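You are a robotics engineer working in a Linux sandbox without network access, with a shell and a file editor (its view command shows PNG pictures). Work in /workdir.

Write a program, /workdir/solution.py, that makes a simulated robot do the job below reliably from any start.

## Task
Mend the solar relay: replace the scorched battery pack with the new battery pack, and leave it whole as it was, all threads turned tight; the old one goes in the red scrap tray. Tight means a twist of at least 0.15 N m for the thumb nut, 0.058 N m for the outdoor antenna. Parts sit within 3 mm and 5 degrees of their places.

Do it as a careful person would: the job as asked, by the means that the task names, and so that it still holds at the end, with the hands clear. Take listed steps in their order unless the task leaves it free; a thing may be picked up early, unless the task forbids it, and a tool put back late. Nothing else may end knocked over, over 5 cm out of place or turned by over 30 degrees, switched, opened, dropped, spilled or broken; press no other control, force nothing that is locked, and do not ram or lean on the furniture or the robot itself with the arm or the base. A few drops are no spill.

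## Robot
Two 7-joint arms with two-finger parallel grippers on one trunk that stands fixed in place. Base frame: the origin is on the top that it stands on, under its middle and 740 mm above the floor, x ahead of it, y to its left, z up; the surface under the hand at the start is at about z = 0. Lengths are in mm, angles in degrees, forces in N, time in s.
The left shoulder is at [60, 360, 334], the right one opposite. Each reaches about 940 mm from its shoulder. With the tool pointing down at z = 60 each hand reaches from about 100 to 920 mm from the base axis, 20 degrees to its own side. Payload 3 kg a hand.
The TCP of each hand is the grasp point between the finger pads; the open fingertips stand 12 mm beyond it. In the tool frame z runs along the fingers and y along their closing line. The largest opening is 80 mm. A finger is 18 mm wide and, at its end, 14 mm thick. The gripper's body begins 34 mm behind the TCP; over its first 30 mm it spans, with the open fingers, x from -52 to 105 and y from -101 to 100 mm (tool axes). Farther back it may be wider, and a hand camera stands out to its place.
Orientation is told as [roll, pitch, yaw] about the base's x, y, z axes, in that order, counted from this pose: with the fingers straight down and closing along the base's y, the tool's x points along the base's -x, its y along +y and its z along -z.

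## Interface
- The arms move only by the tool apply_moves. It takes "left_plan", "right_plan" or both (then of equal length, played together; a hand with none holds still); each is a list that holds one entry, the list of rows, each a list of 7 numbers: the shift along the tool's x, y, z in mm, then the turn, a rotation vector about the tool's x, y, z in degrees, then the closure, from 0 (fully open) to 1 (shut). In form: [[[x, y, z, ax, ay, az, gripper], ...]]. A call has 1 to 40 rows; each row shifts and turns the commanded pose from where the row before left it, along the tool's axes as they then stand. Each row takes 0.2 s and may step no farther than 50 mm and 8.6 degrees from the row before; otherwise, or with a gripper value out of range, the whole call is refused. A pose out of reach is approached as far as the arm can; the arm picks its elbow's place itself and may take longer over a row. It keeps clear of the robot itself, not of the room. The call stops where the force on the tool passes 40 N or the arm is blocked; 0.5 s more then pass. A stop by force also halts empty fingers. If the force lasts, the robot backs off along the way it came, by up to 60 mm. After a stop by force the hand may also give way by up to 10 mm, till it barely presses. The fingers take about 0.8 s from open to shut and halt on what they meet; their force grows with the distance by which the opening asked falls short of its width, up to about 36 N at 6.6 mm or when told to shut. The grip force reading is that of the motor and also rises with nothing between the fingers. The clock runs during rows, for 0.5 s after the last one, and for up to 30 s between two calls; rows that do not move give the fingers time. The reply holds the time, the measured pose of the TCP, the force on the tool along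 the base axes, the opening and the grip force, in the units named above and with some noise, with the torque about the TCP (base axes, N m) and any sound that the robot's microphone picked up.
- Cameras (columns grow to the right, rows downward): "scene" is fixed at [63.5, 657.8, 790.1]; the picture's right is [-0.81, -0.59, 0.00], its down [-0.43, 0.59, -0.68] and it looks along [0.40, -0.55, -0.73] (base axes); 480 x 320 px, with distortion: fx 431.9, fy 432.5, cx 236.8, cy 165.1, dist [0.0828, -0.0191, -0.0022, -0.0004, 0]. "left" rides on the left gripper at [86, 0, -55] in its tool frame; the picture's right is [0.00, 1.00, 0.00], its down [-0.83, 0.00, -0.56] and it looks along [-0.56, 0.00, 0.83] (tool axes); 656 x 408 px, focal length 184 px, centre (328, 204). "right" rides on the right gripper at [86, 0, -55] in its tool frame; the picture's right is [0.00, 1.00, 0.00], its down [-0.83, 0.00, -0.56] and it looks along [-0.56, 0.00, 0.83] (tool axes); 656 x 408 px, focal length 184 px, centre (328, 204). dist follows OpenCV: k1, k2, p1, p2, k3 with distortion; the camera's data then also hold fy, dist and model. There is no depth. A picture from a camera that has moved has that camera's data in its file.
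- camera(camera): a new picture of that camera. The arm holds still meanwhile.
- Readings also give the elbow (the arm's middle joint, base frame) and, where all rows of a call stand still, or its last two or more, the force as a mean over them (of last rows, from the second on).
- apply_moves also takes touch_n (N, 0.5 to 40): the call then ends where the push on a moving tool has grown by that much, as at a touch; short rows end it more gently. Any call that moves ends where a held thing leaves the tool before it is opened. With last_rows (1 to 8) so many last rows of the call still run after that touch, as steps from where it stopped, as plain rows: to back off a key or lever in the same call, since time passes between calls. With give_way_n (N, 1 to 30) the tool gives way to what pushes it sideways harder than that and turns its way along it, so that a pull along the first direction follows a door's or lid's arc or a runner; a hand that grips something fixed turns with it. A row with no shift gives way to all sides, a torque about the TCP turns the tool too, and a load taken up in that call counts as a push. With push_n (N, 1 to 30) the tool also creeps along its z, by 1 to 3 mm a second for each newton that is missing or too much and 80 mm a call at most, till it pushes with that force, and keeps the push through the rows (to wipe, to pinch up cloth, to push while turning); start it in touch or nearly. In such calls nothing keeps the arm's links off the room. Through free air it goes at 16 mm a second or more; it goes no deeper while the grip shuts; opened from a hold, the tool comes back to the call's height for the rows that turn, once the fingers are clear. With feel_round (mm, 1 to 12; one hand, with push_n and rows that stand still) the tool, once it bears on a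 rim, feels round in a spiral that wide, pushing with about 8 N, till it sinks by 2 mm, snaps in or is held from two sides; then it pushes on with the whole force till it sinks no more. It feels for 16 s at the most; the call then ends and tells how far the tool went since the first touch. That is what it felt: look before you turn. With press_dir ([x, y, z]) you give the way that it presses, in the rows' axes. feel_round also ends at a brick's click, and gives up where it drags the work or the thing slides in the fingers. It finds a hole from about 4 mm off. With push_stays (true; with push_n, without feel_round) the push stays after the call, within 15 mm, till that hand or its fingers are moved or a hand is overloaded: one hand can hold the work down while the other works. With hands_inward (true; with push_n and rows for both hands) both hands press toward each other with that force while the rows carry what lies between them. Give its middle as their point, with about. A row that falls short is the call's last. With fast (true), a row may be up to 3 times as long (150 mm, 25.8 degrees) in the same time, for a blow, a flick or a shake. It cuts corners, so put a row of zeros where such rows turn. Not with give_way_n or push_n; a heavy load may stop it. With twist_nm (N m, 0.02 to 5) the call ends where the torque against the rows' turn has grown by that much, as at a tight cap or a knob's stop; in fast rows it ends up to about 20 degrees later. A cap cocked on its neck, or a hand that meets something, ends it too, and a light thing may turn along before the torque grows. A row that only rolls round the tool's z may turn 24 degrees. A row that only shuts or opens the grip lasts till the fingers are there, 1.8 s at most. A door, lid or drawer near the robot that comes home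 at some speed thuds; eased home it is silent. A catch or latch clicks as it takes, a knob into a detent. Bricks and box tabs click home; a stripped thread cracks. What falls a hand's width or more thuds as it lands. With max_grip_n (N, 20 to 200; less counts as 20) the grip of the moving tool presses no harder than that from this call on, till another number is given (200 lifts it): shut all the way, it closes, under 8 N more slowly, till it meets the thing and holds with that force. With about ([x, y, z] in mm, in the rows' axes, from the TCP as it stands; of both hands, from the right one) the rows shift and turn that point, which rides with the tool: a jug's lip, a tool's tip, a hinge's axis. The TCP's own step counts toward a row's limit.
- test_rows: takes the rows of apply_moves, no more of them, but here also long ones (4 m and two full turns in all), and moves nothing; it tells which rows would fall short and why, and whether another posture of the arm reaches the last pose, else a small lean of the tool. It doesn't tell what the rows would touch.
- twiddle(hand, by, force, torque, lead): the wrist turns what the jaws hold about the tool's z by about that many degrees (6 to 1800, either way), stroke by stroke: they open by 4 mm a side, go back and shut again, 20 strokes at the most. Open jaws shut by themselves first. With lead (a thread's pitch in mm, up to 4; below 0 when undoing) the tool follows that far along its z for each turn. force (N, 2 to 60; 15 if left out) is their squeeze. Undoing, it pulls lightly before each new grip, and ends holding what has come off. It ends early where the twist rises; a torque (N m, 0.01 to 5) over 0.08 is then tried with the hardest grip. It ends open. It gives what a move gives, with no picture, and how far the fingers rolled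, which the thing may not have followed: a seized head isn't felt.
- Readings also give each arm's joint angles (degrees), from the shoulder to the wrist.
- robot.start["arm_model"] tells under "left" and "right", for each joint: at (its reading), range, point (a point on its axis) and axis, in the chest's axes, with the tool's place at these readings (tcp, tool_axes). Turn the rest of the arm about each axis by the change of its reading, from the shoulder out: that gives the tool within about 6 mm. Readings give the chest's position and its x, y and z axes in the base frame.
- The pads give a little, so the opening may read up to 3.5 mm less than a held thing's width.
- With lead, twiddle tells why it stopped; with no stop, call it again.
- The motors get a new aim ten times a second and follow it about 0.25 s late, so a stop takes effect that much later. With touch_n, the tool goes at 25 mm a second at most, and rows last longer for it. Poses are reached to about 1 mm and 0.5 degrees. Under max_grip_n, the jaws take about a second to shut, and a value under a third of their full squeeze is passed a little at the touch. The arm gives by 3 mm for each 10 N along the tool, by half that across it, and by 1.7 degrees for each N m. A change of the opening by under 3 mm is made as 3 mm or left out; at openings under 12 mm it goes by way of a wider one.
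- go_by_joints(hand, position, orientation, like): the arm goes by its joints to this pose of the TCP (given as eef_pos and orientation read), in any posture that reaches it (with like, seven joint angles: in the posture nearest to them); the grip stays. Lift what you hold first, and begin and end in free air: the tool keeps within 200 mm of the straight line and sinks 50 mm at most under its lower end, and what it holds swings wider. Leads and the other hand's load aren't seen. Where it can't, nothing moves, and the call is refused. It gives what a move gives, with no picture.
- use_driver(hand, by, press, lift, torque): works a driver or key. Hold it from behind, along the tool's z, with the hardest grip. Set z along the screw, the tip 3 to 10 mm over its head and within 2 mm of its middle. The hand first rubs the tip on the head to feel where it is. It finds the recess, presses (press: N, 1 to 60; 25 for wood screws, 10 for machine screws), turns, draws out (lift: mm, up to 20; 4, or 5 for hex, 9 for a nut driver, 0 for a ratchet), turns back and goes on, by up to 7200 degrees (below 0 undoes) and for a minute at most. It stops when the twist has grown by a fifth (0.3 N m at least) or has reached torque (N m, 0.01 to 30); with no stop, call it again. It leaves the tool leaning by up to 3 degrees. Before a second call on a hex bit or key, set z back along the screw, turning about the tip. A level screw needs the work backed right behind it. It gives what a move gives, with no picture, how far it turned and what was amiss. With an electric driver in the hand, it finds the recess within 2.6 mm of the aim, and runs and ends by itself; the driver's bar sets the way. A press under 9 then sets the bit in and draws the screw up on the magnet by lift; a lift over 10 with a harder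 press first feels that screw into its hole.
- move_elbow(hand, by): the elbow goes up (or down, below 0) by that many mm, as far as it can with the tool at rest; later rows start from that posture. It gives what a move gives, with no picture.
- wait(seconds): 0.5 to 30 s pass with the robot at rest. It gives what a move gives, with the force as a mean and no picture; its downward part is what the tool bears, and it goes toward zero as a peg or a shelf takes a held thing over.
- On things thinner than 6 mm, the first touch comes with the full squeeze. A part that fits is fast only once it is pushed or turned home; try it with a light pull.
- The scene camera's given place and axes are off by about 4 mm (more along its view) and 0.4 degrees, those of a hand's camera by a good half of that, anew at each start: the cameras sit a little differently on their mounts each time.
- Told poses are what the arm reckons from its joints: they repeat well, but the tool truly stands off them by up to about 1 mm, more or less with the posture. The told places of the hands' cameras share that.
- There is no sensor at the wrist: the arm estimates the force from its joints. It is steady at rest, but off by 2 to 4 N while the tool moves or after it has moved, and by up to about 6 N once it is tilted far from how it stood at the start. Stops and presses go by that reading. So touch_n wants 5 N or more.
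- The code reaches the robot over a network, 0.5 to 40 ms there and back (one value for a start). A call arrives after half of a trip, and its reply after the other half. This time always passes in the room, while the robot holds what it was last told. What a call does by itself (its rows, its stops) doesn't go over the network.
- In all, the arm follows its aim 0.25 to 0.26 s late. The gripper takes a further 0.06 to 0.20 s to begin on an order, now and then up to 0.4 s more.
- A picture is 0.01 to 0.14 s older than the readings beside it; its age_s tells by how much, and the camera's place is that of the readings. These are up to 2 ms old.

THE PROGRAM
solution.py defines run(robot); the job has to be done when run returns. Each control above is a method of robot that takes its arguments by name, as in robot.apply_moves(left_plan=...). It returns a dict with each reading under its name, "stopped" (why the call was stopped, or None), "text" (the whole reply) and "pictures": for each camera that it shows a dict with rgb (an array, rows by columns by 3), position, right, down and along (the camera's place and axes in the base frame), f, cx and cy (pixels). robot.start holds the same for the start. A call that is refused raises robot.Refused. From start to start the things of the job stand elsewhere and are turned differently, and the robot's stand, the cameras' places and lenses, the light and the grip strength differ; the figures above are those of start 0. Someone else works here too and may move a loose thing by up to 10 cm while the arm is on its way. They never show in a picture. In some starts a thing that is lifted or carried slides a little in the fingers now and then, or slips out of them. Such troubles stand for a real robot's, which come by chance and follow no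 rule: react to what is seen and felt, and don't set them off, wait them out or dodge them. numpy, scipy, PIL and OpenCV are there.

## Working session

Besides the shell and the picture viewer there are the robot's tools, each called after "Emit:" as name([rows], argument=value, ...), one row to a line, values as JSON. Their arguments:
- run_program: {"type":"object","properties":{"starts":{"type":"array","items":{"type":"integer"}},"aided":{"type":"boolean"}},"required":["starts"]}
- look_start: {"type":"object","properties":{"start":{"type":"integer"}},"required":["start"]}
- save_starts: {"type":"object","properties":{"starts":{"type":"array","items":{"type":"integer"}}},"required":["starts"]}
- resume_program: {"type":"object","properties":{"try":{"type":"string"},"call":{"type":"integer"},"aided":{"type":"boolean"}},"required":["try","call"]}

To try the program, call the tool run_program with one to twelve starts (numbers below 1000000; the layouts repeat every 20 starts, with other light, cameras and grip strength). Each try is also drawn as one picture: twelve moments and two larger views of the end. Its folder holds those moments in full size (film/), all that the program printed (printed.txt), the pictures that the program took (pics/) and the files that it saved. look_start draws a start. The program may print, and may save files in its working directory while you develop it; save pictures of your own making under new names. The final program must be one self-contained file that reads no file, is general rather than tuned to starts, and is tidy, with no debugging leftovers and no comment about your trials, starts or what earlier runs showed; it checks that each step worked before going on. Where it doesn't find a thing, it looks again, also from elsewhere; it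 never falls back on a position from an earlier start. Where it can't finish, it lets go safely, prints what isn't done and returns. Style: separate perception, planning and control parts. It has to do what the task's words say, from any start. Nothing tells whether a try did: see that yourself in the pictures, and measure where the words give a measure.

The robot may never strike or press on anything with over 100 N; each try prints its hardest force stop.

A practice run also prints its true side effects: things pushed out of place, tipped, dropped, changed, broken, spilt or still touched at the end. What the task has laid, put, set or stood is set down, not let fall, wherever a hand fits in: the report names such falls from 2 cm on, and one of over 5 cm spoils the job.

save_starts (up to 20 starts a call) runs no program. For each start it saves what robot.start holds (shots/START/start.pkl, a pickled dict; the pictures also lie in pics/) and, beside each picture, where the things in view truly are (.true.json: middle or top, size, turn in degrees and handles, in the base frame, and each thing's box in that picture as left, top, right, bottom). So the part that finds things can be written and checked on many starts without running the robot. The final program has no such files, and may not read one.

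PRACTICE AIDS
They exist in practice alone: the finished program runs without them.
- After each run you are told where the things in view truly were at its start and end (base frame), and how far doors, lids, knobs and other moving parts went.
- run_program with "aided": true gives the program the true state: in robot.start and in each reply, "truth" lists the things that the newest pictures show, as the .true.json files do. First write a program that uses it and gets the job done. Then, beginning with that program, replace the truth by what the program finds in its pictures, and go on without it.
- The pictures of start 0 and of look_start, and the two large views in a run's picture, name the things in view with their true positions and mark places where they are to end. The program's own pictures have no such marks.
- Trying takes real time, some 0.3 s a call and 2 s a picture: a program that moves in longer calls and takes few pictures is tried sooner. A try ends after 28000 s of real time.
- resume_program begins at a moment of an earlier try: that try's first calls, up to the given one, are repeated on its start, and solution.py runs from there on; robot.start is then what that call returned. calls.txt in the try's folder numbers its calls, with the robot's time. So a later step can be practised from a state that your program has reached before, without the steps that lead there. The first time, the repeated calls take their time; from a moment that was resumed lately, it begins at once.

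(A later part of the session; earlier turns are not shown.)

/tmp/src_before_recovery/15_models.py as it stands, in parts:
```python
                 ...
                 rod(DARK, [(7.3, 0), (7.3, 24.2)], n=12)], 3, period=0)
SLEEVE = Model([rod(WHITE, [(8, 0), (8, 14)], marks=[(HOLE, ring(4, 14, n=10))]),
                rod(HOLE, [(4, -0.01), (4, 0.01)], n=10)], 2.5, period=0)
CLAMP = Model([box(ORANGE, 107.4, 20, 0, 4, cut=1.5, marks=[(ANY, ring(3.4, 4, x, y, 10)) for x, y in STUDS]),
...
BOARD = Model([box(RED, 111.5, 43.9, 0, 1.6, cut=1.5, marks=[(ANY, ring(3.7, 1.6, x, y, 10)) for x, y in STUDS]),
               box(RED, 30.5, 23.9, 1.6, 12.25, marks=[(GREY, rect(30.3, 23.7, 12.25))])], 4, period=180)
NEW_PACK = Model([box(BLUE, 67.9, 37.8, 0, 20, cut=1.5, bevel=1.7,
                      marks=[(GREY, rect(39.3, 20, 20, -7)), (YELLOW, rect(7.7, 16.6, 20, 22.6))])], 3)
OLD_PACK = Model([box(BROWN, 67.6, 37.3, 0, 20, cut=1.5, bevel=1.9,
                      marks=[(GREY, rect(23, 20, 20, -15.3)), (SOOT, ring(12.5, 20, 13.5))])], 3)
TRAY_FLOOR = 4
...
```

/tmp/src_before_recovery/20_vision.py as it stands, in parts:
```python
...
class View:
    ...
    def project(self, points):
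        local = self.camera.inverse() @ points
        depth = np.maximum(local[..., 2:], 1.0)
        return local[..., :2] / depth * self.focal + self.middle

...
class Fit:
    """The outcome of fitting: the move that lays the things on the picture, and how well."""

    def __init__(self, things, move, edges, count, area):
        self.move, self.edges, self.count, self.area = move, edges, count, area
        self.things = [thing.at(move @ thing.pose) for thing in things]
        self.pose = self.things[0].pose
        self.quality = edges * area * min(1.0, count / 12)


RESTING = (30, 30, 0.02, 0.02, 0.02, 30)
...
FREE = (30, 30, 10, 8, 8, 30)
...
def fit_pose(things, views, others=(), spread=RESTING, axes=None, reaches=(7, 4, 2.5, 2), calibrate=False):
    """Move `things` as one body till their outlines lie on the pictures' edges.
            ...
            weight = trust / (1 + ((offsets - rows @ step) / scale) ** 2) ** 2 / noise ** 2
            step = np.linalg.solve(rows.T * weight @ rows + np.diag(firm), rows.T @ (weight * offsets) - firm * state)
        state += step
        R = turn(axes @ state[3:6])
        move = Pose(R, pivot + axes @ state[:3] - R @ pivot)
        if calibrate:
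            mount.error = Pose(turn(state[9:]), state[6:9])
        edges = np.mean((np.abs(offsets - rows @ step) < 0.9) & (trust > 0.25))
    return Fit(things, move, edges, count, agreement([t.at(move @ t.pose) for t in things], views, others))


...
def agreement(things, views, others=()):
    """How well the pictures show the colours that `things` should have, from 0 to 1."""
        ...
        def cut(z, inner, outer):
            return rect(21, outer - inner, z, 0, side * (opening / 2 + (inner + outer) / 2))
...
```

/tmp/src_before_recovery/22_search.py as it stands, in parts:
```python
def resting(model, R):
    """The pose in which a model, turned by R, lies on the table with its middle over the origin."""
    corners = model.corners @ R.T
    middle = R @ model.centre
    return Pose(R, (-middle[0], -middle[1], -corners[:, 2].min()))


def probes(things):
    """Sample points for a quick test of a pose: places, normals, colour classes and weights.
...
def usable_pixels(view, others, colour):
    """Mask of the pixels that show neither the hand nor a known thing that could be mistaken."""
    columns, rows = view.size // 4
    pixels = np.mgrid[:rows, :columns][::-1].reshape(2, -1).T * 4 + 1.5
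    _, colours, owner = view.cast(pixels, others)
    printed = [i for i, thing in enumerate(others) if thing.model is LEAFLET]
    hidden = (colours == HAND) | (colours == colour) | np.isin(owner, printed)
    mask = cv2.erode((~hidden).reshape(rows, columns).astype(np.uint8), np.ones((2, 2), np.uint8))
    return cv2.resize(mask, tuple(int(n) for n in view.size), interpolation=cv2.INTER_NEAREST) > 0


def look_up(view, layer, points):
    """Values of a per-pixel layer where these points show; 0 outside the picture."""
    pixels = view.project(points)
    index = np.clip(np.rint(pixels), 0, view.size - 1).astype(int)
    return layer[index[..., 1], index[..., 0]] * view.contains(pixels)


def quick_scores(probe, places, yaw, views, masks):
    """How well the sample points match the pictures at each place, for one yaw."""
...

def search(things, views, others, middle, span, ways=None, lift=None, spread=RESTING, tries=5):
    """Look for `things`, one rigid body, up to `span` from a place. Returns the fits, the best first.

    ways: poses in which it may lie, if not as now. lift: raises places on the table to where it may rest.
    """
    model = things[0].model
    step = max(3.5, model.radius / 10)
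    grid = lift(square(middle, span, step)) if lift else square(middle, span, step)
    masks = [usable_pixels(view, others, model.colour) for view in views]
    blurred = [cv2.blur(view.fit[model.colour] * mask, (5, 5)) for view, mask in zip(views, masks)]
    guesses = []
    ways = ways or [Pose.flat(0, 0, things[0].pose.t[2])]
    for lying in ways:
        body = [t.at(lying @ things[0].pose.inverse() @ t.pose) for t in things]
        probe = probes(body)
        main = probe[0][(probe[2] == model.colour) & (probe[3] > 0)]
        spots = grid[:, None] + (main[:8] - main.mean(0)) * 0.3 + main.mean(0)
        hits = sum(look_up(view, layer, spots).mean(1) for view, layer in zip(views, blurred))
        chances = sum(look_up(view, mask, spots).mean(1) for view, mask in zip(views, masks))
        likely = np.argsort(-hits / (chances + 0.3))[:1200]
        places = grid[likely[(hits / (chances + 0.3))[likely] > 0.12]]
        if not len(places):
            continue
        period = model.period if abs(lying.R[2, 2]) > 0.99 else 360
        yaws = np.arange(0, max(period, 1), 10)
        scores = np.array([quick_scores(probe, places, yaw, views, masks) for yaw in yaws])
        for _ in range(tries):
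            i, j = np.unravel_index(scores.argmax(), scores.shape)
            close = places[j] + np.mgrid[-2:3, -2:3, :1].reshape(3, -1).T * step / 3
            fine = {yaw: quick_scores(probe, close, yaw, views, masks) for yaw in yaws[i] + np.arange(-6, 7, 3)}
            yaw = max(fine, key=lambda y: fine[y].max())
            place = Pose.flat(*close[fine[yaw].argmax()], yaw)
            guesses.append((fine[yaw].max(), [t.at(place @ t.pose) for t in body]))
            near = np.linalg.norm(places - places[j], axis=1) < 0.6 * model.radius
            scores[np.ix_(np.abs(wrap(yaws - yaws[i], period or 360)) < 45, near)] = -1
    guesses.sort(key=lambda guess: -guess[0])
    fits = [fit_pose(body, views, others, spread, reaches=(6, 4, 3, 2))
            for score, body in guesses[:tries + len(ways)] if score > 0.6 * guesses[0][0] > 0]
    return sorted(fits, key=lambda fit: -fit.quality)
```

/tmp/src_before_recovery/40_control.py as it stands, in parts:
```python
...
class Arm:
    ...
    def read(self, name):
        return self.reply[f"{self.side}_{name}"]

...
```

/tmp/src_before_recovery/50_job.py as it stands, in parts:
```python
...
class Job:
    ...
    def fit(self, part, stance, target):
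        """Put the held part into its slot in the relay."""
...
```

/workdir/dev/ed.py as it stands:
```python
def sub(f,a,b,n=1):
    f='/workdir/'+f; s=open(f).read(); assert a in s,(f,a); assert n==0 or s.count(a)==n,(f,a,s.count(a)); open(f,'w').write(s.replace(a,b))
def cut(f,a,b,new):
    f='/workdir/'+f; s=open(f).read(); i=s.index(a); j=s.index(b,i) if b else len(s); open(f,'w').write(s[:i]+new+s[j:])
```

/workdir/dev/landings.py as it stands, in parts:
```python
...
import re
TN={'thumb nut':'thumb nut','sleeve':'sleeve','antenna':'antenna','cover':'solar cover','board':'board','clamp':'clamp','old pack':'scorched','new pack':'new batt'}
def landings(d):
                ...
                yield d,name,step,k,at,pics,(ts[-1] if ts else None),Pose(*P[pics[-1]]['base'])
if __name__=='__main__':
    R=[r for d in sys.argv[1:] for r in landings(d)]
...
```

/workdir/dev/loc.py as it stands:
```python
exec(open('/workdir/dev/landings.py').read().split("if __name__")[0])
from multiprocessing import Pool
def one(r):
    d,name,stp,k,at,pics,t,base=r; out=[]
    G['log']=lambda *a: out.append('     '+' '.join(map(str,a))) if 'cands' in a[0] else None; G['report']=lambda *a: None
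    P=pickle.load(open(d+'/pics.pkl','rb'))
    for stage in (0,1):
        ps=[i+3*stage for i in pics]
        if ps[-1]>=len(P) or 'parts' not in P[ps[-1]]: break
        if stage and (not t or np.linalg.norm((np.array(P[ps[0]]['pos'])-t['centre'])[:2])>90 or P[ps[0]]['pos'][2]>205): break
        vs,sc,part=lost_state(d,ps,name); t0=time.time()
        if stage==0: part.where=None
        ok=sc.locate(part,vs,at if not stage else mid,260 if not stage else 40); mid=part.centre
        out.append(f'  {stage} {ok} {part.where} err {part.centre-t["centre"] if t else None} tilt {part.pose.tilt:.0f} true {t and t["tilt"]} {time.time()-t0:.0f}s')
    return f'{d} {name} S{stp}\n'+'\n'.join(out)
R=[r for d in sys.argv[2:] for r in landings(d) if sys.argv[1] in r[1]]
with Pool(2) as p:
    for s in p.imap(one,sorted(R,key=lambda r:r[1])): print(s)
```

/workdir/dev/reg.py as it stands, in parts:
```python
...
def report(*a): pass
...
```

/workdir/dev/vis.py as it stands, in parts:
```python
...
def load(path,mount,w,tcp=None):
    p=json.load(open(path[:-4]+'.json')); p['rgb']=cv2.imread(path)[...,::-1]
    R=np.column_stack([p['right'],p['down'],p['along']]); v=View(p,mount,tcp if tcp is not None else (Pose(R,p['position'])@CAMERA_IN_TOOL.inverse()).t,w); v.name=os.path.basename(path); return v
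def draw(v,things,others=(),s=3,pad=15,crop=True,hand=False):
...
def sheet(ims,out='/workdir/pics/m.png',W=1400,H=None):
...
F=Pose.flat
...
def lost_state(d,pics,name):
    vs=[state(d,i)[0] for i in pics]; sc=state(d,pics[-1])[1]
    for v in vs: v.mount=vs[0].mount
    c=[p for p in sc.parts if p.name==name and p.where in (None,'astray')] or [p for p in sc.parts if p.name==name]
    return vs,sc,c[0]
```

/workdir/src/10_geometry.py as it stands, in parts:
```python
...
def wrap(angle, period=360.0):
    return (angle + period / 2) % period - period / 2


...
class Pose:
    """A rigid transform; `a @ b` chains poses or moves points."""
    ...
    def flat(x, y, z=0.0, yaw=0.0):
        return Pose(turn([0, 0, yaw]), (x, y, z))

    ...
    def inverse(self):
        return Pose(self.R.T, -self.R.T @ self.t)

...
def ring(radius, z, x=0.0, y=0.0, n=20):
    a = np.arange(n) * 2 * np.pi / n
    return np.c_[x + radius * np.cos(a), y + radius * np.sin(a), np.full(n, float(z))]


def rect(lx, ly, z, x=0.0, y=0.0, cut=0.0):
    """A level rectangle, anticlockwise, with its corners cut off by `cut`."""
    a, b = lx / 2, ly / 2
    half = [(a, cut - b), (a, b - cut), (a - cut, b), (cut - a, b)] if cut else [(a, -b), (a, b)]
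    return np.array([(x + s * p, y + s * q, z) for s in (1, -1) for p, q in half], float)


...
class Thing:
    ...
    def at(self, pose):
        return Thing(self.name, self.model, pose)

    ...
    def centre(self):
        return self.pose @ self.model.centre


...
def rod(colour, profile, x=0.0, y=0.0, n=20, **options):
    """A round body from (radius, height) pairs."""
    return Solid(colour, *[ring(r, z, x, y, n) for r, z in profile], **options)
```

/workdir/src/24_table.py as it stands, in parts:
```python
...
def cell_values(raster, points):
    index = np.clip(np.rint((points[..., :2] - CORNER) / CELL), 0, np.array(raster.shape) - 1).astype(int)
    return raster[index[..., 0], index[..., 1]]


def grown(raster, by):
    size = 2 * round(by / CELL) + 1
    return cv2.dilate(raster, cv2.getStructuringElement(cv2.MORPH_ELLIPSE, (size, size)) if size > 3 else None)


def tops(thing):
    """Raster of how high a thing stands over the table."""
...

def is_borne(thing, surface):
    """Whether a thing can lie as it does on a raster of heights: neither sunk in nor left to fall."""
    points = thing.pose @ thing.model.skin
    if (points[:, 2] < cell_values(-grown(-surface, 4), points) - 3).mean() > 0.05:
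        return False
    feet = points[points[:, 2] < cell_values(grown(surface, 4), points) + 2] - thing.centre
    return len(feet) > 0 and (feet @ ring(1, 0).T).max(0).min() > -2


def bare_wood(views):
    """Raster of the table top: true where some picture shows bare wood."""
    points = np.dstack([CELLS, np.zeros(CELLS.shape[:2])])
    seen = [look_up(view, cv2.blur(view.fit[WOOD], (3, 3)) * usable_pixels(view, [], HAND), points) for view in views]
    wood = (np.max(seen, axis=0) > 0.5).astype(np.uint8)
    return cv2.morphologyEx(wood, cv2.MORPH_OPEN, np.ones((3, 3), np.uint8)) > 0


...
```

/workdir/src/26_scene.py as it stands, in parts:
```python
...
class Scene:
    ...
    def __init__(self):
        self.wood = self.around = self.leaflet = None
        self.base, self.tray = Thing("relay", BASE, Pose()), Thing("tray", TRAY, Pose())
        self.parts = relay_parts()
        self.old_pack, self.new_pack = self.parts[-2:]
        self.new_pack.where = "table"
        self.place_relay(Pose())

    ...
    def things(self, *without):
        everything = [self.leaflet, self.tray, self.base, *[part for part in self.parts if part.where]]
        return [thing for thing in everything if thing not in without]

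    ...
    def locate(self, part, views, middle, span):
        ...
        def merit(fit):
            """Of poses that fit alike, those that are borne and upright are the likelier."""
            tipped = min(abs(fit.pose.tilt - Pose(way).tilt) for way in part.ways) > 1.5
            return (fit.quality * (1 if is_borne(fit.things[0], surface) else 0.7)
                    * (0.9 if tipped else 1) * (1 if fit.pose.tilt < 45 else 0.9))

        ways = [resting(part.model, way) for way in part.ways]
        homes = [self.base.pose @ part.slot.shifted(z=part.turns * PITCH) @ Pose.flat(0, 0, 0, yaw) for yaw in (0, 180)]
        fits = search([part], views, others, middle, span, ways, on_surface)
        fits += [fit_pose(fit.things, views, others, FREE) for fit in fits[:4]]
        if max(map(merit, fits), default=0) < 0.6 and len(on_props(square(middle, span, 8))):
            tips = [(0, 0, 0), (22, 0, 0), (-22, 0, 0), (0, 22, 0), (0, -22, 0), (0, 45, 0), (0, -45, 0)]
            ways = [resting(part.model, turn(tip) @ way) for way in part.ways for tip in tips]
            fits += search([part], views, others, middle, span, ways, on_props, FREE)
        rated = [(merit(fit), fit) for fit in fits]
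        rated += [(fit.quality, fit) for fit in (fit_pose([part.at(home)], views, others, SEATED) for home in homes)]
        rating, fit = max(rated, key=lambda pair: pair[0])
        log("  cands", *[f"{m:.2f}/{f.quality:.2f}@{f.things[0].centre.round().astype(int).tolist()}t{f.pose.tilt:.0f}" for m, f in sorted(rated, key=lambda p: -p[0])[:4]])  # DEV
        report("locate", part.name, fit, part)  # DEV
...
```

```bash
cd /workdir; cat > /tmp/p.py <<'EOF'
exec(open('/workdir/dev/landings.py').read().split("if __name__")[0])
ims=[]
for d,st,pose in (('runs/035_start223',1,None),('runs/037_start251',1,None),('runs/037_start259',0,None),('runs/037_start259',0,(139,86,8))):
    r=[r for r in landings(d) if r[1] in('sleeve','thumb nut')][0]; _,name,stp,k,at,pics,t,base=r
    vs,sc,part=lost_state(d,[i+3*st for i in pics],name); c=np.array(pose or t['centre'],float)
    part.pose=F(*(c-(0,0,part.model.height/2))); o=sc.things(part)
    for v in vs: ims.append(draw(v,[part],o,s=6,pad=12))
    for sp in (RESTING,FREE): f=fit_pose([part],vs,o,sp,reaches=(6,4,3,2)); report(d,name,f,part)
sheet(ims,H=220)
EOF
python3 /tmp/p.py
```

```text
runs/035_start223 sleeve q0.84 e0.91 a0.92 n113 [ 0.5  0.5 -0. ] 0.0
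runs/035_start223 sleeve q0.81 e0.89 a0.91 n116 [ 0.5  0.7 -0.2] 1.0
runs/037_start251 thumb nut q0.84 e0.91 a0.92 n90 [ 0.5 -0.6  0. ] 0.0
runs/037_start251 thumb nut q0.83 e0.91 a0.92 n91 [ 0.3 -0.7  0.2] 0.6
runs/037_start259 sleeve q0.79 e0.90 a0.88 n105 [-0.7  0.4 -0. ] 0.0
runs/037_start259 sleeve q0.81 e0.92 a0.88 n98 [ 0.8  0.7 -0.5] 6.5
runs/037_start259 sleeve q0.00 e1.00 a0.00 n3 [-2.7  0.   0. ] 0.0
runs/037_start259 sleeve q0.00 e1.00 a0.00 n3 [-2.9  0.2  0.3] 0.6
```

View /workdir/pics/m.png

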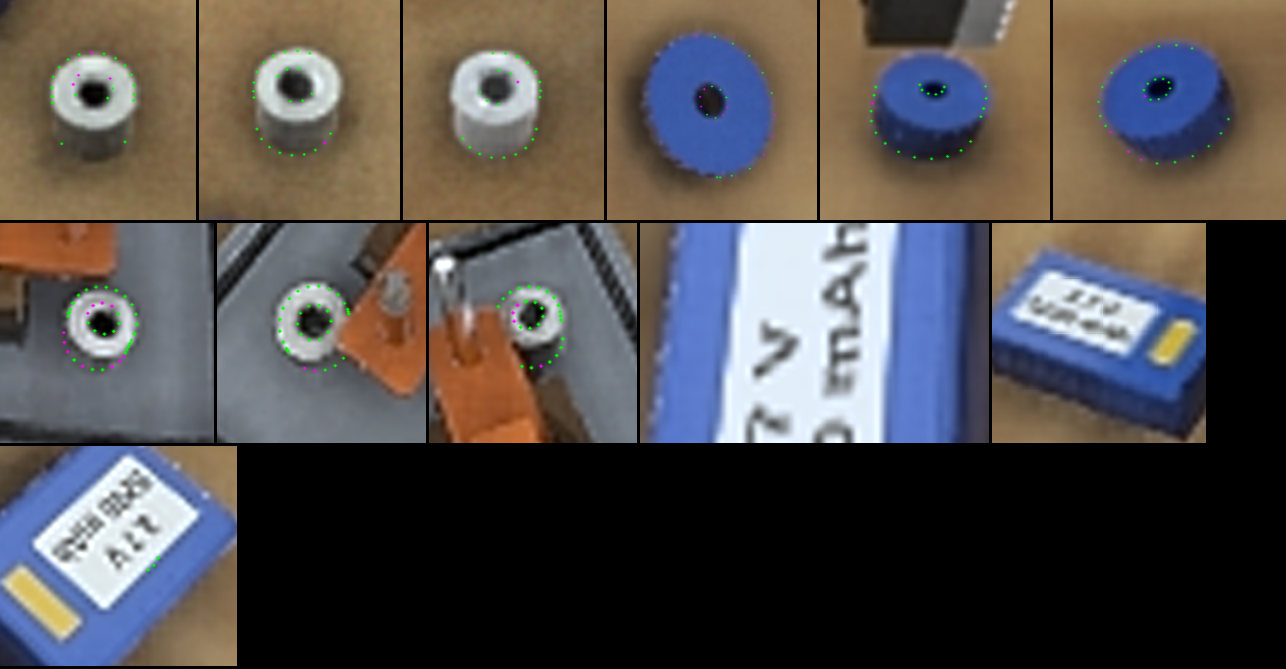

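```bash
cd /workdir; cat > /tmp/e.py <<'EOF'
exec(open('/workdir/dev/ed.py').read())
sub('src/15_models.py','''marks=[(HOLE, ring(4, 14, n=10))]),
                rod(HOLE, [(4, -0.01), (4, 0.01)], n=10)]''','''marks=[(HOLE, ring(3.4, 14, n=10))]),
                rod(HOLE, [(3.4, -0.01), (3.4, 0.01)], n=10)]''')
sub('src/20_vision.py','''    def __init__(self, things, move, edges, count, area):''','''    def __init__(self, things, move, edges, count, area, views=1):''')
sub('src/20_vision.py','''min(1.0, count / 12)''','''min(1.0, count / (12 * views))''')
sub('src/20_vision.py','''    return Fit(things, move, edges, count, agreement([t.at(move @ t.pose) for t in things], views, others))''','''    area = agreement([t.at(move @ t.pose) for t in things], views, others)
    return Fit(things, move, edges, count, area, min(3, len(views)))''')
cut('src/22_search.py','''    guesses = []
''',None,'''    guesses = []
    for lying in ways or [Pose.flat(0, 0, things[0].pose.t[2])]:
        body = [t.at(lying @ things[0].pose.inverse() @ t.pose) for t in things]
        probe = probes(body)
        main = probe[0][(probe[2] == model.colour) & (probe[3] > 0)]
        spots = grid[:, None] + (main[:8] - main.mean(0)) * 0.3 + main.mean(0)
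        hits = sum(look_up(view, layer, spots).mean(1) for view, layer in zip(views, blurred))
        share = hits / (0.3 + sum(look_up(view, mask, spots).mean(1) for view, mask in zip(views, masks)))
        yaws = np.arange(0, max(1, model.period if abs(lying.R[2, 2]) > 0.99 else 360), 10)
        likely = np.argsort(-share)[:45000 // len(yaws)]
        places = grid[likely[share[likely] > 0.12]]
        if not len(places):
            continue
        scores = np.array([quick_scores(probe, places, yaw, views, masks) for yaw in yaws])
        for rank in range(tries):
            i, j = np.unravel_index(scores.argmax(), scores.shape)
            close = places[j] + np.mgrid[-2:3, -2:3, :1].reshape(3, -1).T * step / 3
            fine = {yaw: quick_scores(probe, close, yaw, views, masks) for yaw in yaws[i] + np.arange(-6, 7, 3)}
            yaw = max(fine, key=lambda y: fine[y].max())
            place = Pose.flat(*close[fine[yaw].argmax()], yaw)
            guesses.append((fine[yaw].max() * (1 if rank else 1.2), [t.at(place @ t.pose) for t in body]))
            near = np.linalg.norm(places - places[j], axis=1) < 0.6 * model.radius
            scores[np.ix_(np.abs(wrap(yaws - yaws[i], 10 * len(yaws))) < 45, near)] = -1
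    guesses.sort(key=lambda guess: -guess[0])
    fits = [fit_pose(body, views, others, spread, reaches=(6, 4, 3, 2))
            for score, body in guesses[:tries + 3 * len(ways or ())] if score > 0.45 * guesses[0][0] > 0]
    return sorted(fits, key=lambda fit: -fit.quality)


''')
cut('src/24_table.py','def is_borne','def bare_wood','''def plausibility(thing, surface):
    """How likely a thing lies as it does on a raster of heights: it is neither sunk in nor left to fall."""
    points = thing.pose @ thing.model.skin
    sunk = (points[:, 2] < cell_values(-grown(-surface, 4), points) - 3).mean()
    feet = points[points[:, 2] < cell_values(grown(surface, 4), points) + 2.5] - thing.centre
    borne = len(feet) > 0 and (feet @ ring(1, 0).T).max(0).min() > -2
    return (1 if borne else 0.75) * (1 - sunk) ** 2


''')
sub('src/26_scene.py','''(fit.quality * (1 if is_borne(fit.things[0], surface) else 0.7)
                    * (0.9 if tipped else 1) * (1 if fit.pose.tilt < 45 else 0.9))''','''(fit.quality * plausibility(fit.things[0], surface)
                    * (0.9 if tipped else 1) * (1 if fit.pose.tilt < 45 else 0.9))''')
sub('src/26_scene.py','''        fits += [fit_pose(fit.things, views, others, FREE) for fit in fits[:4]]
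        if max(map(merit, fits), default=0) < 0.6 and''','''        guesses = [fit.things for fit in sorted(fits, key=merit)[-4:]] + ([[part]] if part.where else [])
        fits += [fit_pose(guess, views, others, FREE) for guess in guesses]
        if max(map(merit, fits), default=0) < 0.5 and''')
EOF
python3 /tmp/e.py; OMP_NUM_THREADS=1 python3 dev/loc.py "" runs/03[3-7]* | grep -v antenna | awk '/^runs/{h=$0} /cands/{c=$2" "$3" "$4" "$5" "$6" "$7} /^  [01]/{print substr(h,6), $0, "|", c}' | tail -42 | cut -c1-190
```

```text
   0 True astray err [ 0.3 -0.6 -0. ] tilt 0 true 0 1s | 0.93/0.93@[347, 81, 115]t0 0.93/0.93@[347, 81, 114]t0
   0 True astray err [ 0.6 -0.4 -0.5] tilt 92 true 92 1s | 0.70/0.78@[273, 162, 6]t92 0.70/0.78@[272, 162, 6]t92
   1 True astray err [-0.1 -0.6 -1.2] tilt 92 true 92 1s | 0.63/0.70@[272, 161, 6]t92 0.62/0.69@[272, 161, 6]t92
   0 True astray err [ 0.6 -0.  -0.5] tilt 92 true 92 1s | 0.81/0.90@[529, 101, 6]t92 0.81/0.90@[529, 101, 6]t92
   1 True astray err [ 0.5 -0.1 -0.5] tilt 92 true 92 1s | 0.73/0.82@[528, 101, 6]t92 0.73/0.82@[528, 101, 7]t92
   0 True table err [-0.7 -0.1 -0.8] tilt 0 true 0 1s | 0.90/0.90@[392, 19, 47]t0 0.88/0.88@[392, 19, 48]t0
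   1 True table err [-0.4 -0.2  0.1] tilt 0 true 0 1s | 0.80/0.80@[393, 19, 48]t0 0.75/0.75@[393, 19, 48]t0
037_start241 board S14   0 True astray err [ 0.8  0.3 -0.7] tilt 16 true 14 1s | 0.69/0.77@[270, 32, 10]t16 0.48/0.73@[267, 34, 0]t164
037_start241 board S14   1 True astray err [-0.1  0.4  0. ] tilt 14 true 14 1s | 0.70/0.78@[269, 32, 11]t14 0.70/0.77@[269, 32, 11]t14
037_start242 board S5   0 True astray err [ 0.1 -0.3 -0.8] tilt 24 true 24 1s | 0.66/0.74@[281, 152, 14]t24 0.44/0.67@[284, 149, 5]t155
037_start242 board S5   1 True astray err [ 0.2 -0.4 -0.6] tilt 24 true 24 1s | 0.71/0.79@[281, 152, 14]t24 0.47/0.71@[285, 149, 5]t156
037_start259 board S5   0 True studs err [-0.1  0.1 -0.3] tilt 0 true 0 1s | 0.84/0.84@[286, -33, 54]t0 0.84/0.84@[286, -33, 54]t0
037_start259 board S5   1 True studs err [ 0.1 -0.1  0.1] tilt 1 true 0 1s | 0.81/0.81@[286, -33, 54]t1 0.81/0.81@[286, -33, 54]t1
033_start205 cover S4   0 True studs err [-0.2  0.4  0.7] tilt 0 true 0 11s | 0.90/0.90@[333, 184, 48]t0 0.90/0.90@[333, 184, 48]t0
033_start205 cover S4   1 True studs err [-0.   0.4  0.4] tilt 0 true 0 1s | 0.88/0.88@[333, 184, 47]t0 0.88/0.88@[333, 184, 47]t0
035_start209 cover S4   0 True studs err [ 0.2 -0.5  0.3] tilt 0 true 0 12s | 0.92/0.92@[209, -123, 47]t0 0.92/0.92@[209, -123, 47]t0
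035_start209 cover S4   1 True studs err [-0.1 -0.4  0.6] tilt 0 true 0 1s | 0.88/0.88@[209, -122, 48]t0 0.88/0.88@[209, -122, 48]t0
037_start257 cover S4   0 False None err [ 54.1 121.   66.8] tilt 0 true 168 12s | 0.28/0.41@[162, 140, 143]t20 0.21/0.30@[207, 121, 147]t27
033_start205 new pack S10   0 True astray err [-0.3  0.2  0.3] tilt 10 true 10 3s | 0.74/0.82@[348, 167, 23]t10 0.54/0.54@[349, 167, 20]t0
033_start205 new pack S10   1 True astray err [-0.3  0.1 -0.2] tilt 11 true 10 3s | 0.77/0.85@[348, 167, 23]t11 0.77/0.85@[348, 167, 23]t11
033_start209 new pack S10   0 True astray err [-0.6 -0.1 -0.7] tilt 8 true 8 3s | 0.72/0.80@[176, -19, 14]t8 0.54/0.54@[175, -18, 10]t0
033_start209 new pack S10   1 True astray err [-0.8  0.1  0.6] tilt 8 true 8 3s | 0.67/0.75@[176, -19, 16]t8 0.67/0.75@[176, -19, 16]t8
037_start242 old pack S9   0 True astray err [-0.2 -0.3 -0.4] tilt 6 true 7 10s | 0.66/0.74@[304, 51, 24]t6 0.47/0.47@[304, 51, 20]t0
037_start242 old pack S9   1 True astray err [ 0.1 -0.8  0.1] tilt 7 true 7 3s | 0.57/0.63@[304, 50, 24]t7 0.56/0.63@[304, 50, 24]t7
037_start247 old pack S9   0 True astray err [-0.6  0.  -0.4] tilt 9 true 12 9s | 0.76/0.76@[253, -130, 24]t9 0.72/0.80@[254, -130, 24]t13
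037_start247 old pack S9   1 True astray err [-0.3  0.3 -0.4] tilt 12 true 12 3s | 0.62/0.69@[254, -130, 24]t12 0.62/0.69@[254, -130, 24]t13
035_start223 sleeve S12   0 True astray err [0.4 0.6 0.1] tilt 1 true 0 2s | 0.88/0.88@[336, 80, 7]t1 0.85/0.85@[337, 80, 7]t0
035_start223 sleeve S12   1 True astray err [-84.2 -75.   -0.8] tilt 2 true 0 0s | 0.75/0.84@[252, 4, 6]t2 0.44/0.51@[337, 79, 7]t90
037_start242 sleeve S13   0 True studs err [ 0.8 -0.  -0.4] tilt 0 true 0 18s | 0.66/0.66@[251, 21, 41]t0 0.66/0.66@[251, 21, 41]t0
037_start242 sleeve S13   1 True studs err [ 1.  -0.1 -0.4] tilt 1 true 0 1s | 0.79/0.79@[251, 21, 41]t1 0.79/0.79@[251, 21, 41]t1
037_start247 sleeve S6   0 True table err [ 0.   1.1 -0.1] tilt 1 true 0 2s | 0.92/0.92@[409, -129, 7]t1 0.92/0.92@[409, -129, 7]t0
037_start247 sleeve S6   1 True table err [-0.2  1.1  0. ] tilt 0 true 0 0s | 0.89/0.89@[409, -129, 7]t0 0.88/0.88@[409, -129, 7]t0
037_start259 sleeve S6   0 True astray err [-106.2  154.9    4.5] tilt 120 true 180 18s | 0.40/0.77@[143, 80, 21]t120 0.37/0.41@[153, 77, 28]t90
037_start240 thumb nut S2   0 True astray err [ 0.2  0.2 -0.3] tilt 25 true 26 1s | 0.81/0.90@[340, 78, 77]t25 0.51/0.63@[341, 77, 80]t162
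037_start240 thumb nut S2   1 True astray err [-0.1 -0.2 -0.4] tilt 25 true 26 1s | 0.80/0.89@[340, 78, 77]t25 0.41/0.41@[341, 77, 75]t0
037_start244 thumb nut S2   0 True astray err [ 0.4 -0.2 -0.9] tilt 1 true 0 1s | 0.92/0.92@[176, 39, 74]t1 0.90/0.90@[177, 39, 75]t0
037_start244 thumb nut S2   1 True astray err [ 0.5  1.  -0.3] tilt 1 true 0 1s | 0.88/0.88@[176, 40, 75]t1 0.87/0.87@[176, 40, 75]t0
037_start251 thumb nut S3   0 True table err [ 0.4 -0.6  0. ] tilt 0 true 0 1s | 0.73/0.73@[251, 212, 8]t0 0.64/0.71@[251, 213, 8]t2
037_start251 thumb nut S3   1 True astray err [ 0.6 -0.8  5. ] tilt 170 true 0 2s | 0.55/0.68@[252, 212, 13]t170 0.55/0.68@[252, 212, 13]t174
037_start255 thumb nut S3   0 True table err [ 0.3 -0.7  0. ] tilt 0 true 0 1s | 0.75/0.75@[392, 145, 8]t0 0.67/0.75@[392, 145, 8]t3
037_start255 thumb nut S3   1 True table err [ 0.4 -0.8  0.1] tilt 1 true 0 1s | 0.74/0.74@[392, 145, 8]t1 0.71/0.71@[392, 145, 8]t0
037_start256 thumb nut S3   0 True table err [-0.2 -0.1  0. ] tilt 0 true 0 1s | 0.67/0.67@[261, -76, 8]t0 0.62/0.69@[261, -76, 8]t4
```

```bash
cd /workdir; cat > /tmp/p.py <<'EOF'
exec(open('/workdir/dev/landings.py').read().split("if __name__")[0])
import inspect
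src=open('/workdir/src/22_search.py').read(); src=src[src.index('def search'):].replace("    fits = [fit_pose(body","    print([(round(float(s),2),b[0].centre.round().tolist(),round(b[0].pose.tilt)) for s,b in guesses[:14]])\n    fits = [fit_pose(body")
exec(src,G)
for d,st,pose in (('runs/037_start251',1,None),('runs/037_start259',0,None)):
    r=[r for r in landings(d) if r[1] in('sleeve','thumb nut')][0]; _,name,stp,k,at,pics,t,base=r
    vs,sc,part=lost_state(d,[i+3*st for i in pics],name); c=np.array(t['centre'],float); o=sc.things(part)
    surface=np.max([tops(x) for x in o if x is not sc.leaflet],0); lift=lambda p:p+np.outer(cell_values(surface,p),(0,0,1))
    fits=search([part],vs,o,c,40 if st else 260,[resting(part.model,w) for w in part.ways],lift)
    print(c,[(round(f.quality,2),f.things[0].centre.round().tolist(),round(f.pose.tilt)) for f in fits])
    masks=[usable_pixels(v,o,part.model.colour) for v in vs]; pr=probes([part.at(resting(part.model,part.ways[0]))])
    print('at truth',[quick_scores(pr,np.array([[c[0],c[1],c[2]-part.model.height/2]]),0,[v],[m]) for v,m in zip(vs,masks)], cell_values(surface,c))
    print(np.c_[pr[0],pr[2],pr[3]*10][:32].round(1).tolist())
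EOF
python3 /tmp/p.py
```

```text
[(0.26, [265.0, 207.0, 8.0], 180), (0.22, [265.0, 207.0, 8.0], 180), (0.22, [265.0, 207.0, 8.0], 180), (0.22, [265.0, 207.0, 8.0], 180), (0.14, [261.0, 210.0, 13.0], 90), (0.13, [261.0, 210.0, 13.0], 90), (0.11, [265.0, 210.0, 13.0], 90), (0.09, [264.0, 206.0, 13.0], 90), (0.06, [256.0, 210.0, 24.0], 180), (0.05, [262.0, 206.0, 13.0], 90), (0.03, [255.0, 210.0, 24.0], 0), (0.03, [255.0, 210.0, 24.0], 0), (0.03, [255.0, 210.0, 24.0], 0), (0.03, [255.0, 210.0, 24.0], 0)]
[251. 213.   8.] [(np.float64(0.42), [251.0, 214.0, 13.0], 90), (np.float64(0.39), [254.0, 211.0, 13.0], 90), (np.float64(0.01), [266.0, 206.0, 8.0], 180), (np.float64(0.01), [266.0, 206.0, 8.0], 180), (np.float64(0.01), [266.0, 206.0, 8.0], 180), (np.float64(0.01), [266.0, 206.0, 8.0], 180)]
at truth [array([0.]), array([0.]), array([0.])] 16.0
[[1.4, 0.2, 16.0, 4.0, 1.3], [-0.0, -2.5, 16.0, 4.0, 1.3], [0.1, 1.2, 16.0, 4.0, 1.3], [1.1, -2.0, 16.0, 4.0, 1.3], [-2.2, 0.8, 16.0, 4.0, 1.3], [-1.1, 1.8, 16.0, 4.0, 1.3], [-0.2, -1.1, 16.0, 4.0, 1.3], [-1.6, -1.7, 16.0, 4.0, 1.3], [2.6, 0.2, 16.0, 4.0, 1.3], [2.1, 1.2, 16.0, 4.0, 1.3], [1.0, -0.7, 16.0, 4.0, 1.3], [-1.8, 1.0, 16.0, 4.0, 1.3], [1.2, -1.1, 16.0, 4.0, 1.3], [-1.5, 0.4, 16.0, 4.0, 1.3], [-1.0, 2.1, 16.0, 4.0, 1.3], [1.6, 2.2, 16.0, 4.0, 1.3], [1.3, -2.3, 16.0, 4.0, 1.3], [-2.5, 0.8, 16.0, 4.0, 1.3], [-0.3, 0.3, 16.0, 4.0, 1.3], [-0.9, -1.3, 16.0, 4.0, 1.3], [-0.7, -1.1, 16.0, 4.0, 1.3], [1.3, 0.7, 16.0, 4.0, 1.3], [-2.7, -0.6, 16.0, 4.0, 1.3], [1.4, -0.5, 16.0, 4.0, 1.3], [-12.4, -3.4, 8.3, 5.0, 2.9], [5.9, 6.5, 16.0, 5.0, 2.9], [10.3, -7.8, 13.6, 5.0, 2.9], [-7.1, 7.3, 16.0, 5.0, 2.9], [9.1, 8.5, 15.8, 5.0, 2.9], [0.7, 6.0, 16.0, 5.0, 2.9], [12.9, -0.2, 14.9, 5.0, 2.9], [4.1, -0.2, 16.0, 5.0, 2.9]]
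[(0.8, [151.0, 78.0, 28.0], 90), (0.64, [8.0, 48.0, 7.0], 0), (0.63, [151.0, 79.0, 28.0], 90), (0.62, [150.0, 79.0, 28.0], 90), (0.61, [151.0, 78.0, 28.0], 90), (0.59, [151.0, 77.0, 28.0], 90), (0.5, [11.0, 46.0, 7.0], 0), (0.48, [353.0, 102.0, 7.0], 0), (0.48, [247.0, -63.0, 17.0], 0), (0.45, [22.0, 42.0, 7.0], 0)]
[249. -75.  17.] [(np.float64(0.44), [153.0, 77.0, 28.0], 90), (np.float64(0.4), [251.0, -64.0, 17.0], 0), (np.float64(0.39), [154.0, 76.0, 28.0], 90), (np.float64(0.39), [152.0, 77.0, 28.0], 90), (np.float64(0.36), [151.0, 78.0, 28.0], 90), (np.float64(0.33), [153.0, 79.0, 28.0], 90), (np.float64(0.16), [12.0, 44.0, 7.0], 0), (np.float64(0.15), [14.0, 42.0, 7.0], 0), (np.float64(0.14), [13.0, 43.0, 7.0], 0), (np.float64(0.07), [353.0, 106.0, 7.0], 0)]
at truth [array([0.3]), array([0.3]), array([0.2])] 10.0
[[-3.7, 7.0, 3.2, 2.0, 2.9], [1.0, -7.8, 4.5, 2.0, 2.9], [-5.2, 6.0, 6.2, 2.0, 2.9], [-2.8, -2.1, 14.0, 2.0, 2.9], [2.1, 7.7, 2.3, 2.0, 2.9], [3.5, 4.3, 14.0, 2.0, 2.9], [-5.2, -3.6, 14.0, 2.0, 2.9], [-3.1, -5.8, 14.0, 2.0, 2.9], [-6.8, 4.1, 4.6, 2.0, 2.9], [-6.4, -4.8, 0.9, 2.0, 2.9], [3.1, -2.9, 14.0, 2.0, 2.9], [4.1, -0.7, 14.0, 2.0, 2.9], [3.5, -0.9, 14.0, 2.0, 2.9], [-3.1, 2.6, 14.0, 2.0, 2.9], [-6.7, 0.2, 14.0, 2.0, 2.9], [4.4, -6.6, 12.1, 2.0, 2.9], [-3.4, 2.4, 14.0, 2.0, 2.9], [0.3, 7.9, 12.5, 2.0, 2.9], [-4.4, 0.8, 14.0, 2.0, 2.9], [-1.3, 4.9, 14.0, 2.0, 2.9], [5.7, 5.4, 2.1, 2.0, 2.9], [7.9, -0.7, 3.6, 2.0, 2.9], [-6.9, 3.8, 6.7, 2.0, 2.9], [4.0, 6.8, 4.9, 2.0, 2.9], [1.7, -0.1, 14.0, 4.0, 1.7], [1.7, -1.2, 14.0, 4.0, 1.7], [-2.4, -1.0, 14.0, 4.0, 1.7], [1.6, 0.8, 14.0, 4.0, 1.7], [2.6, -0.1, 14.0, 4.0, 1.7], [-0.3, -1.0, 14.0, 4.0, 1.7], [1.3, 2.5, 14.0, 4.0, 1.7], [1.1, -0.7, 14.0, 4.0, 1.7]]
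```

```bash
cd /workdir; cat > /tmp/e.py <<'EOF'
exec(open('/workdir/dev/ed.py').read())
sub('src/15_models.py','(GREY, rect(30.3','(WHITE, rect(30.3')
sub('src/15_models.py','(GREY, rect(39.3','(WHITE, rect(39.3')
sub('src/15_models.py','(GREY, rect(23,','(WHITE, rect(23,')
sub('src/22_search.py','''    mask = cv2.erode((~hidden)''','''    if colour == WHITE:
        bright = (view.image.max(2) * 200).clip(0, 255).astype(np.uint8)
        odd = cv2.dilate(cv2.absdiff(bright, cv2.medianBlur(bright, 41)), np.ones((7, 7)))
        hidden |= (colours == GREY) & (odd[2::4, 2::4].ravel() < 25)
    mask = cv2.erode((~hidden)''')
sub('dev/loc.py','''        if stage==0: part.where=None
''','''        if stage==0: part.where=None; idx=sc.parts.index(part)
        else: part=sc.parts[idx]; part.pose,part.where=was
''')
sub('dev/loc.py','mid=part.centre','mid=part.centre; was=part.pose,part.where')
EOF
python3 /tmp/e.py; cat > dev/loc.sh <<'EOF'
#!/bin/sh
n="$1"; shift
OMP_NUM_THREADS=1 python3 dev/loc.py "$n" "$@" | awk '/^runs/{h=$0} /cands/{c=$2" "$3" "$4" "$5" "$6" "$7} /^  [01]/{print substr(h,6), $0, "|", c}' | cut -c1-170
EOF
chmod +x dev/loc.sh; dev/loc.sh sleeve runs/03[3-7]*;  dev/loc.sh nut runs/037_start251
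```

```text
035_start223 sleeve S12   0 True astray err [0.4 0.6 0.1] tilt 1 true 0 2s | 0.88/0.88@[336, 80, 7]t1 0.85/0.85@[337, 80, 7]t0
035_start223 sleeve S12   1 True astray err [ 0.4  0.6 -0.4] tilt 1 true 0 1s | 0.90/0.90@[336, 80, 7]t1 0.86/0.86@[336, 80, 7]t0
037_start242 sleeve S13   0 True studs err [ 0.8 -0.  -0.4] tilt 0 true 0 18s | 0.66/0.66@[251, 21, 41]t0 0.66/0.66@[251, 21, 41]t0
037_start242 sleeve S13   1 True studs err [ 1.  -0.1 -0.4] tilt 1 true 0 1s | 0.79/0.79@[251, 21, 41]t1 0.79/0.79@[251, 21, 41]t1
037_start247 sleeve S6   0 True table err [ 0.   1.1 -0.1] tilt 1 true 0 2s | 0.92/0.92@[409, -129, 7]t1 0.92/0.92@[409, -129, 7]t0
037_start247 sleeve S6   1 True table err [-0.2  1.1 -0.2] tilt 1 true 0 0s | 0.90/0.90@[409, -129, 7]t1 0.89/0.89@[409, -129, 7]t0
037_start259 sleeve S6   0 True astray err [ 58.5 256.3  42.2] tilt 88 true 180 17s | 0.50/0.68@[307, 181, 59]t88 0.33/0.36@[309, -61, 18]t90
037_start251 thumb nut S3   0 True table err [ 0.4 -0.6  0. ] tilt 0 true 0 1s | 0.73/0.73@[251, 212, 8]t0 0.64/0.71@[251, 213, 8]t2
037_start251 thumb nut S3   1 True astray err [ 0.6 -0.8  5. ] tilt 170 true 0 2s | 0.55/0.68@[252, 212, 13]t170 0.55/0.68@[252, 212, 13]t174
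```

```bash
cd /workdir; grep -n -A28 '^DROP' runs/037_start251/log.txt | head -48 | cut -c1-170; python3 - <<'EOF'
import pickle
P=pickle.load(open('runs/037_start251/pics.pkl','rb'))
for i in range(18,28): print(i,[(w,t.round().tolist()) for w,R,t in P[i]['parts'][1:3]],[t['centre'] for t in P[i]['truth'] if 'nut' in t['name']])
EOF
```

```text
229:DROP thumb nut from [251.8, 212.2, 39.5]
230-LOST thumb nut
231-#162 ap r 263.6 252.0 212.1 39.6 | 0.1 0.0 -0.2 F -0.49 -0.81 -1.48 T 0.18 w 32.3 J 12 81
232-#163 ap r 265.1 251.9 212.5 99.1 | 0.1 0.0 -0.2 F -2.1 -0.2 -1.8 T 0.05 w 32.3 J 14 79
233-   gap [0.1, 0.3, -0.4] [0.2, 0.0, -0.2]
234-#164 test 
235-#165 ap r 266.6 288.1 196.0 210.3 | -0.1 0.3 -7.1 F -2.6 -0.3 -1.1 T 0.01 w 32.3 J 15 78
236-   gap [0.1, -0.0, 0.3] [-0.1, 0.3, 0.2]
237-#166 pic 25
238-#167 test 
239-#168 ap r 270.4 287.8 196.6 209.7 | 0.0 0.1 112.7 F -1.8 -1.5 0.2 T 0.18 w 32.3 J 31 -36
240-   gap [-0.2, 0.6, -0.3] [-0.1, -0.0, 0.0]
241-#169 pic 26
242-#170 test 
243-#171 ap r 274.3 287.9 196.1 210.0 | -0.1 0.3 -127.4 F -2.0 -1.3 -1.6 T 0.1 w 32.3 J 51 -148
244-   gap [-0.1, 0.1, 0.0] [0.3, -0.1, -0.1]
245-#172 pic 27
246-   follow cover q 0.81 e 0.85 n 555 moved [-0.6, 0.1, 0.0] 0.5 tilt 0.0 ERR [0.2, -0.0, 0.5] -0.5 tilt 0
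247-  weak thumb nut 0.39
248-   follow thumb nut q 0.51 e 0.74 n 104 moved [15.4, 80.6, 0.0] -6.6 tilt 0.0 ERR [0.4, -0.6, 0.0] - tilt 0
249-   follow new pack q 0.73 e 0.98 n 287 moved [-0.3, 0.1, -0.0] 0.1 tilt 0.0 ERR [0.9, -0.2, -0.0] 0.3 tilt 0
250-  locate thumb nut 0.58 [244.9, 137.2, 12.9] 90.0 free 0.57 86.23
251-   locate thumb nut q 0.58 e 0.64 n 114 moved [-7.3, -74.6, -11.3] 5.3 tilt 90.0 ERR [2.9, 1.4, 4.9] - tilt 0
252-  settled astray [244.9, 137.2, 12.9] 90.0
253-#173 test 
254-#174 ap r 281.6 236.0 131.1 102.5 | 0.0 -0.1 -124.6 F -2.0 -0.8 -2.0 T 0.03 w 32.3 J 46 -140
255-   gap [-0.0, -0.9, -0.4] [-0.1, 0.1, 0.1]
256-#175 pic 28
257-#176 test 
18 [('hand', [236.0, 132.0, 24.0]), ('relay', [358.0, 131.0, 67.0])] [[356.0, 131.0, 75.0], [235.0, 132.0, 32.0]]
19 [('table', [236.0, 132.0, 0.0]), ('relay', [358.0, 131.0, 67.0])] [[356.0, 131.0, 75.0], [235.0, 132.0, 8.0]]
20 [('table', [236.0, 132.0, 0.0]), ('relay', [358.0, 131.0, 67.0])] [[356.0, 131.0, 75.0], [235.0, 132.0, 8.0]]
21 [('table', [236.0, 132.0, 0.0]), ('relay', [357.0, 131.0, 67.0])] [[356.0, 131.0, 75.0], [235.0, 132.0, 8.0]]
22 [('table', [236.0, 132.0, 0.0]), ('relay', [357.0, 131.0, 67.0])] [[356.0, 131.0, 75.0], [235.0, 132.0, 8.0]]
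23 [('table', [236.0, 132.0, 0.0]), (None, [357.0, 130.0, 67.0])] [[356.0, 131.0, 87.0], [235.0, 132.0, 8.0]]
24 [('table', [236.0, 132.0, 0.0]), ('hand', [252.0, 212.0, 25.0])] [[251.0, 212.0, 33.0], [235.0, 132.0, 8.0]]
25 [('table', [236.0, 132.0, 0.0]), (None, [252.0, 212.0, 24.0])] [[251.0, 213.0, 8.0], [235.0, 132.0, 8.0]]
26 [('table', [236.0, 132.0, 0.0]), (None, [252.0, 212.0, 24.0])] [[251.0, 213.0, 8.0], [235.0, 132.0, 8.0]]
27 [('table', [236.0, 132.0, 0.0]), (None, [252.0, 212.0, 24.0])] [[251.0, 213.0, 8.0], [235.0, 132.0, 8.0]]
```

```bash
cd /workdir; cat > /tmp/p.py <<'EOF'
exec(open('/workdir/dev/landings.py').read().split("if __name__")[0])
src=open('/workdir/src/22_search.py').read(); src=src[src.index('def search'):].replace("    fits = [fit_pose(body","    print([(round(float(s),2),b[0].centre.round().tolist(),round(b[0].pose.tilt)) for s,b in guesses[:14]])\n    fits = [fit_pose(body")
exec(src,G)
for d,st,pose in (('runs/037_start259',0,None),):
    r=[r for r in landings(d) if r[1] in('sleeve','thumb nut')][0]; _,name,stp,k,at,pics,t,base=r
    vs,sc,part=lost_state(d,[i+3*st for i in pics],name); c=np.array(t['centre'],float); o=sc.things(part)
    surface=np.max([tops(x) for x in o if x is not sc.leaflet],0); lift=lambda p:p+np.outer(cell_values(surface,p),(0,0,1))
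    fits=search([part],vs,o,c,40 if st else 260,[resting(part.model,w) for w in part.ways],lift)
    print(c,[(round(f.quality,2),f.things[0].centre.round().tolist(),round(f.pose.tilt)) for f in fits])
    masks=[usable_pixels(v,o,part.model.colour) for v in vs]; pr=probes([part.at(resting(part.model,part.ways[0]))])
    print('at truth',[quick_scores(pr,np.array([[c[0],c[1],c[2]-part.model.height/2]]),0,[v],[m]) for v,m in zip(vs,masks)], cell_values(surface,c))
    ims=[]
    for v,m in zip(vs,masks):
        im=(np.clip(v.image,0,1)*255).astype(np.uint8); im[~m]=im[~m]*(.5,.9,.5)
        cv2.circle(im,tuple(v.project(np.array([307,181,59.])).astype(int)),12,(255,0,255),1); ims.append(im[:330].copy())
    sheet(ims)
EOF
python3 /tmp/p.py
```

```text
[(0.82, [297.0, -82.0, 18.0], 90), (0.78, [314.0, 38.0, 17.0], 0), (0.7, [310.0, -58.0, 18.0], 90), (0.64, [311.0, -54.0, 18.0], 90), (0.64, [308.0, -55.0, 18.0], 90), (0.64, [297.0, -85.0, 17.0], 0), (0.63, [252.0, -97.0, 18.0], 90), (0.59, [249.0, -99.0, 17.0], 0), (0.56, [309.0, -66.0, 17.0], 0), (0.53, [303.0, -77.0, 17.0], 0)]
[249. -75.  17.] [(np.float64(0.2), [249.0, -99.0, 17.0], 0), (np.float64(0.2), [246.0, -91.0, 18.0], 90), (np.float64(0.2), [299.0, -83.0, 17.0], 0), (np.float64(0.18), [310.0, -52.0, 18.0], 90), (np.float64(0.17), [300.0, -82.0, 17.0], 0), (np.float64(0.16), [307.0, -64.0, 17.0], 0), (np.float64(0.15), [300.0, -75.0, 18.0], 90), (np.float64(0.15), [314.0, 36.0, 17.0], 0), (np.float64(0.13), [309.0, -55.0, 18.0], 90), (np.float64(0.11), [308.0, -56.0, 18.0], 90)]
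at truth [array([0.3]), array([0.4]), array([0.3])] 10.0
```

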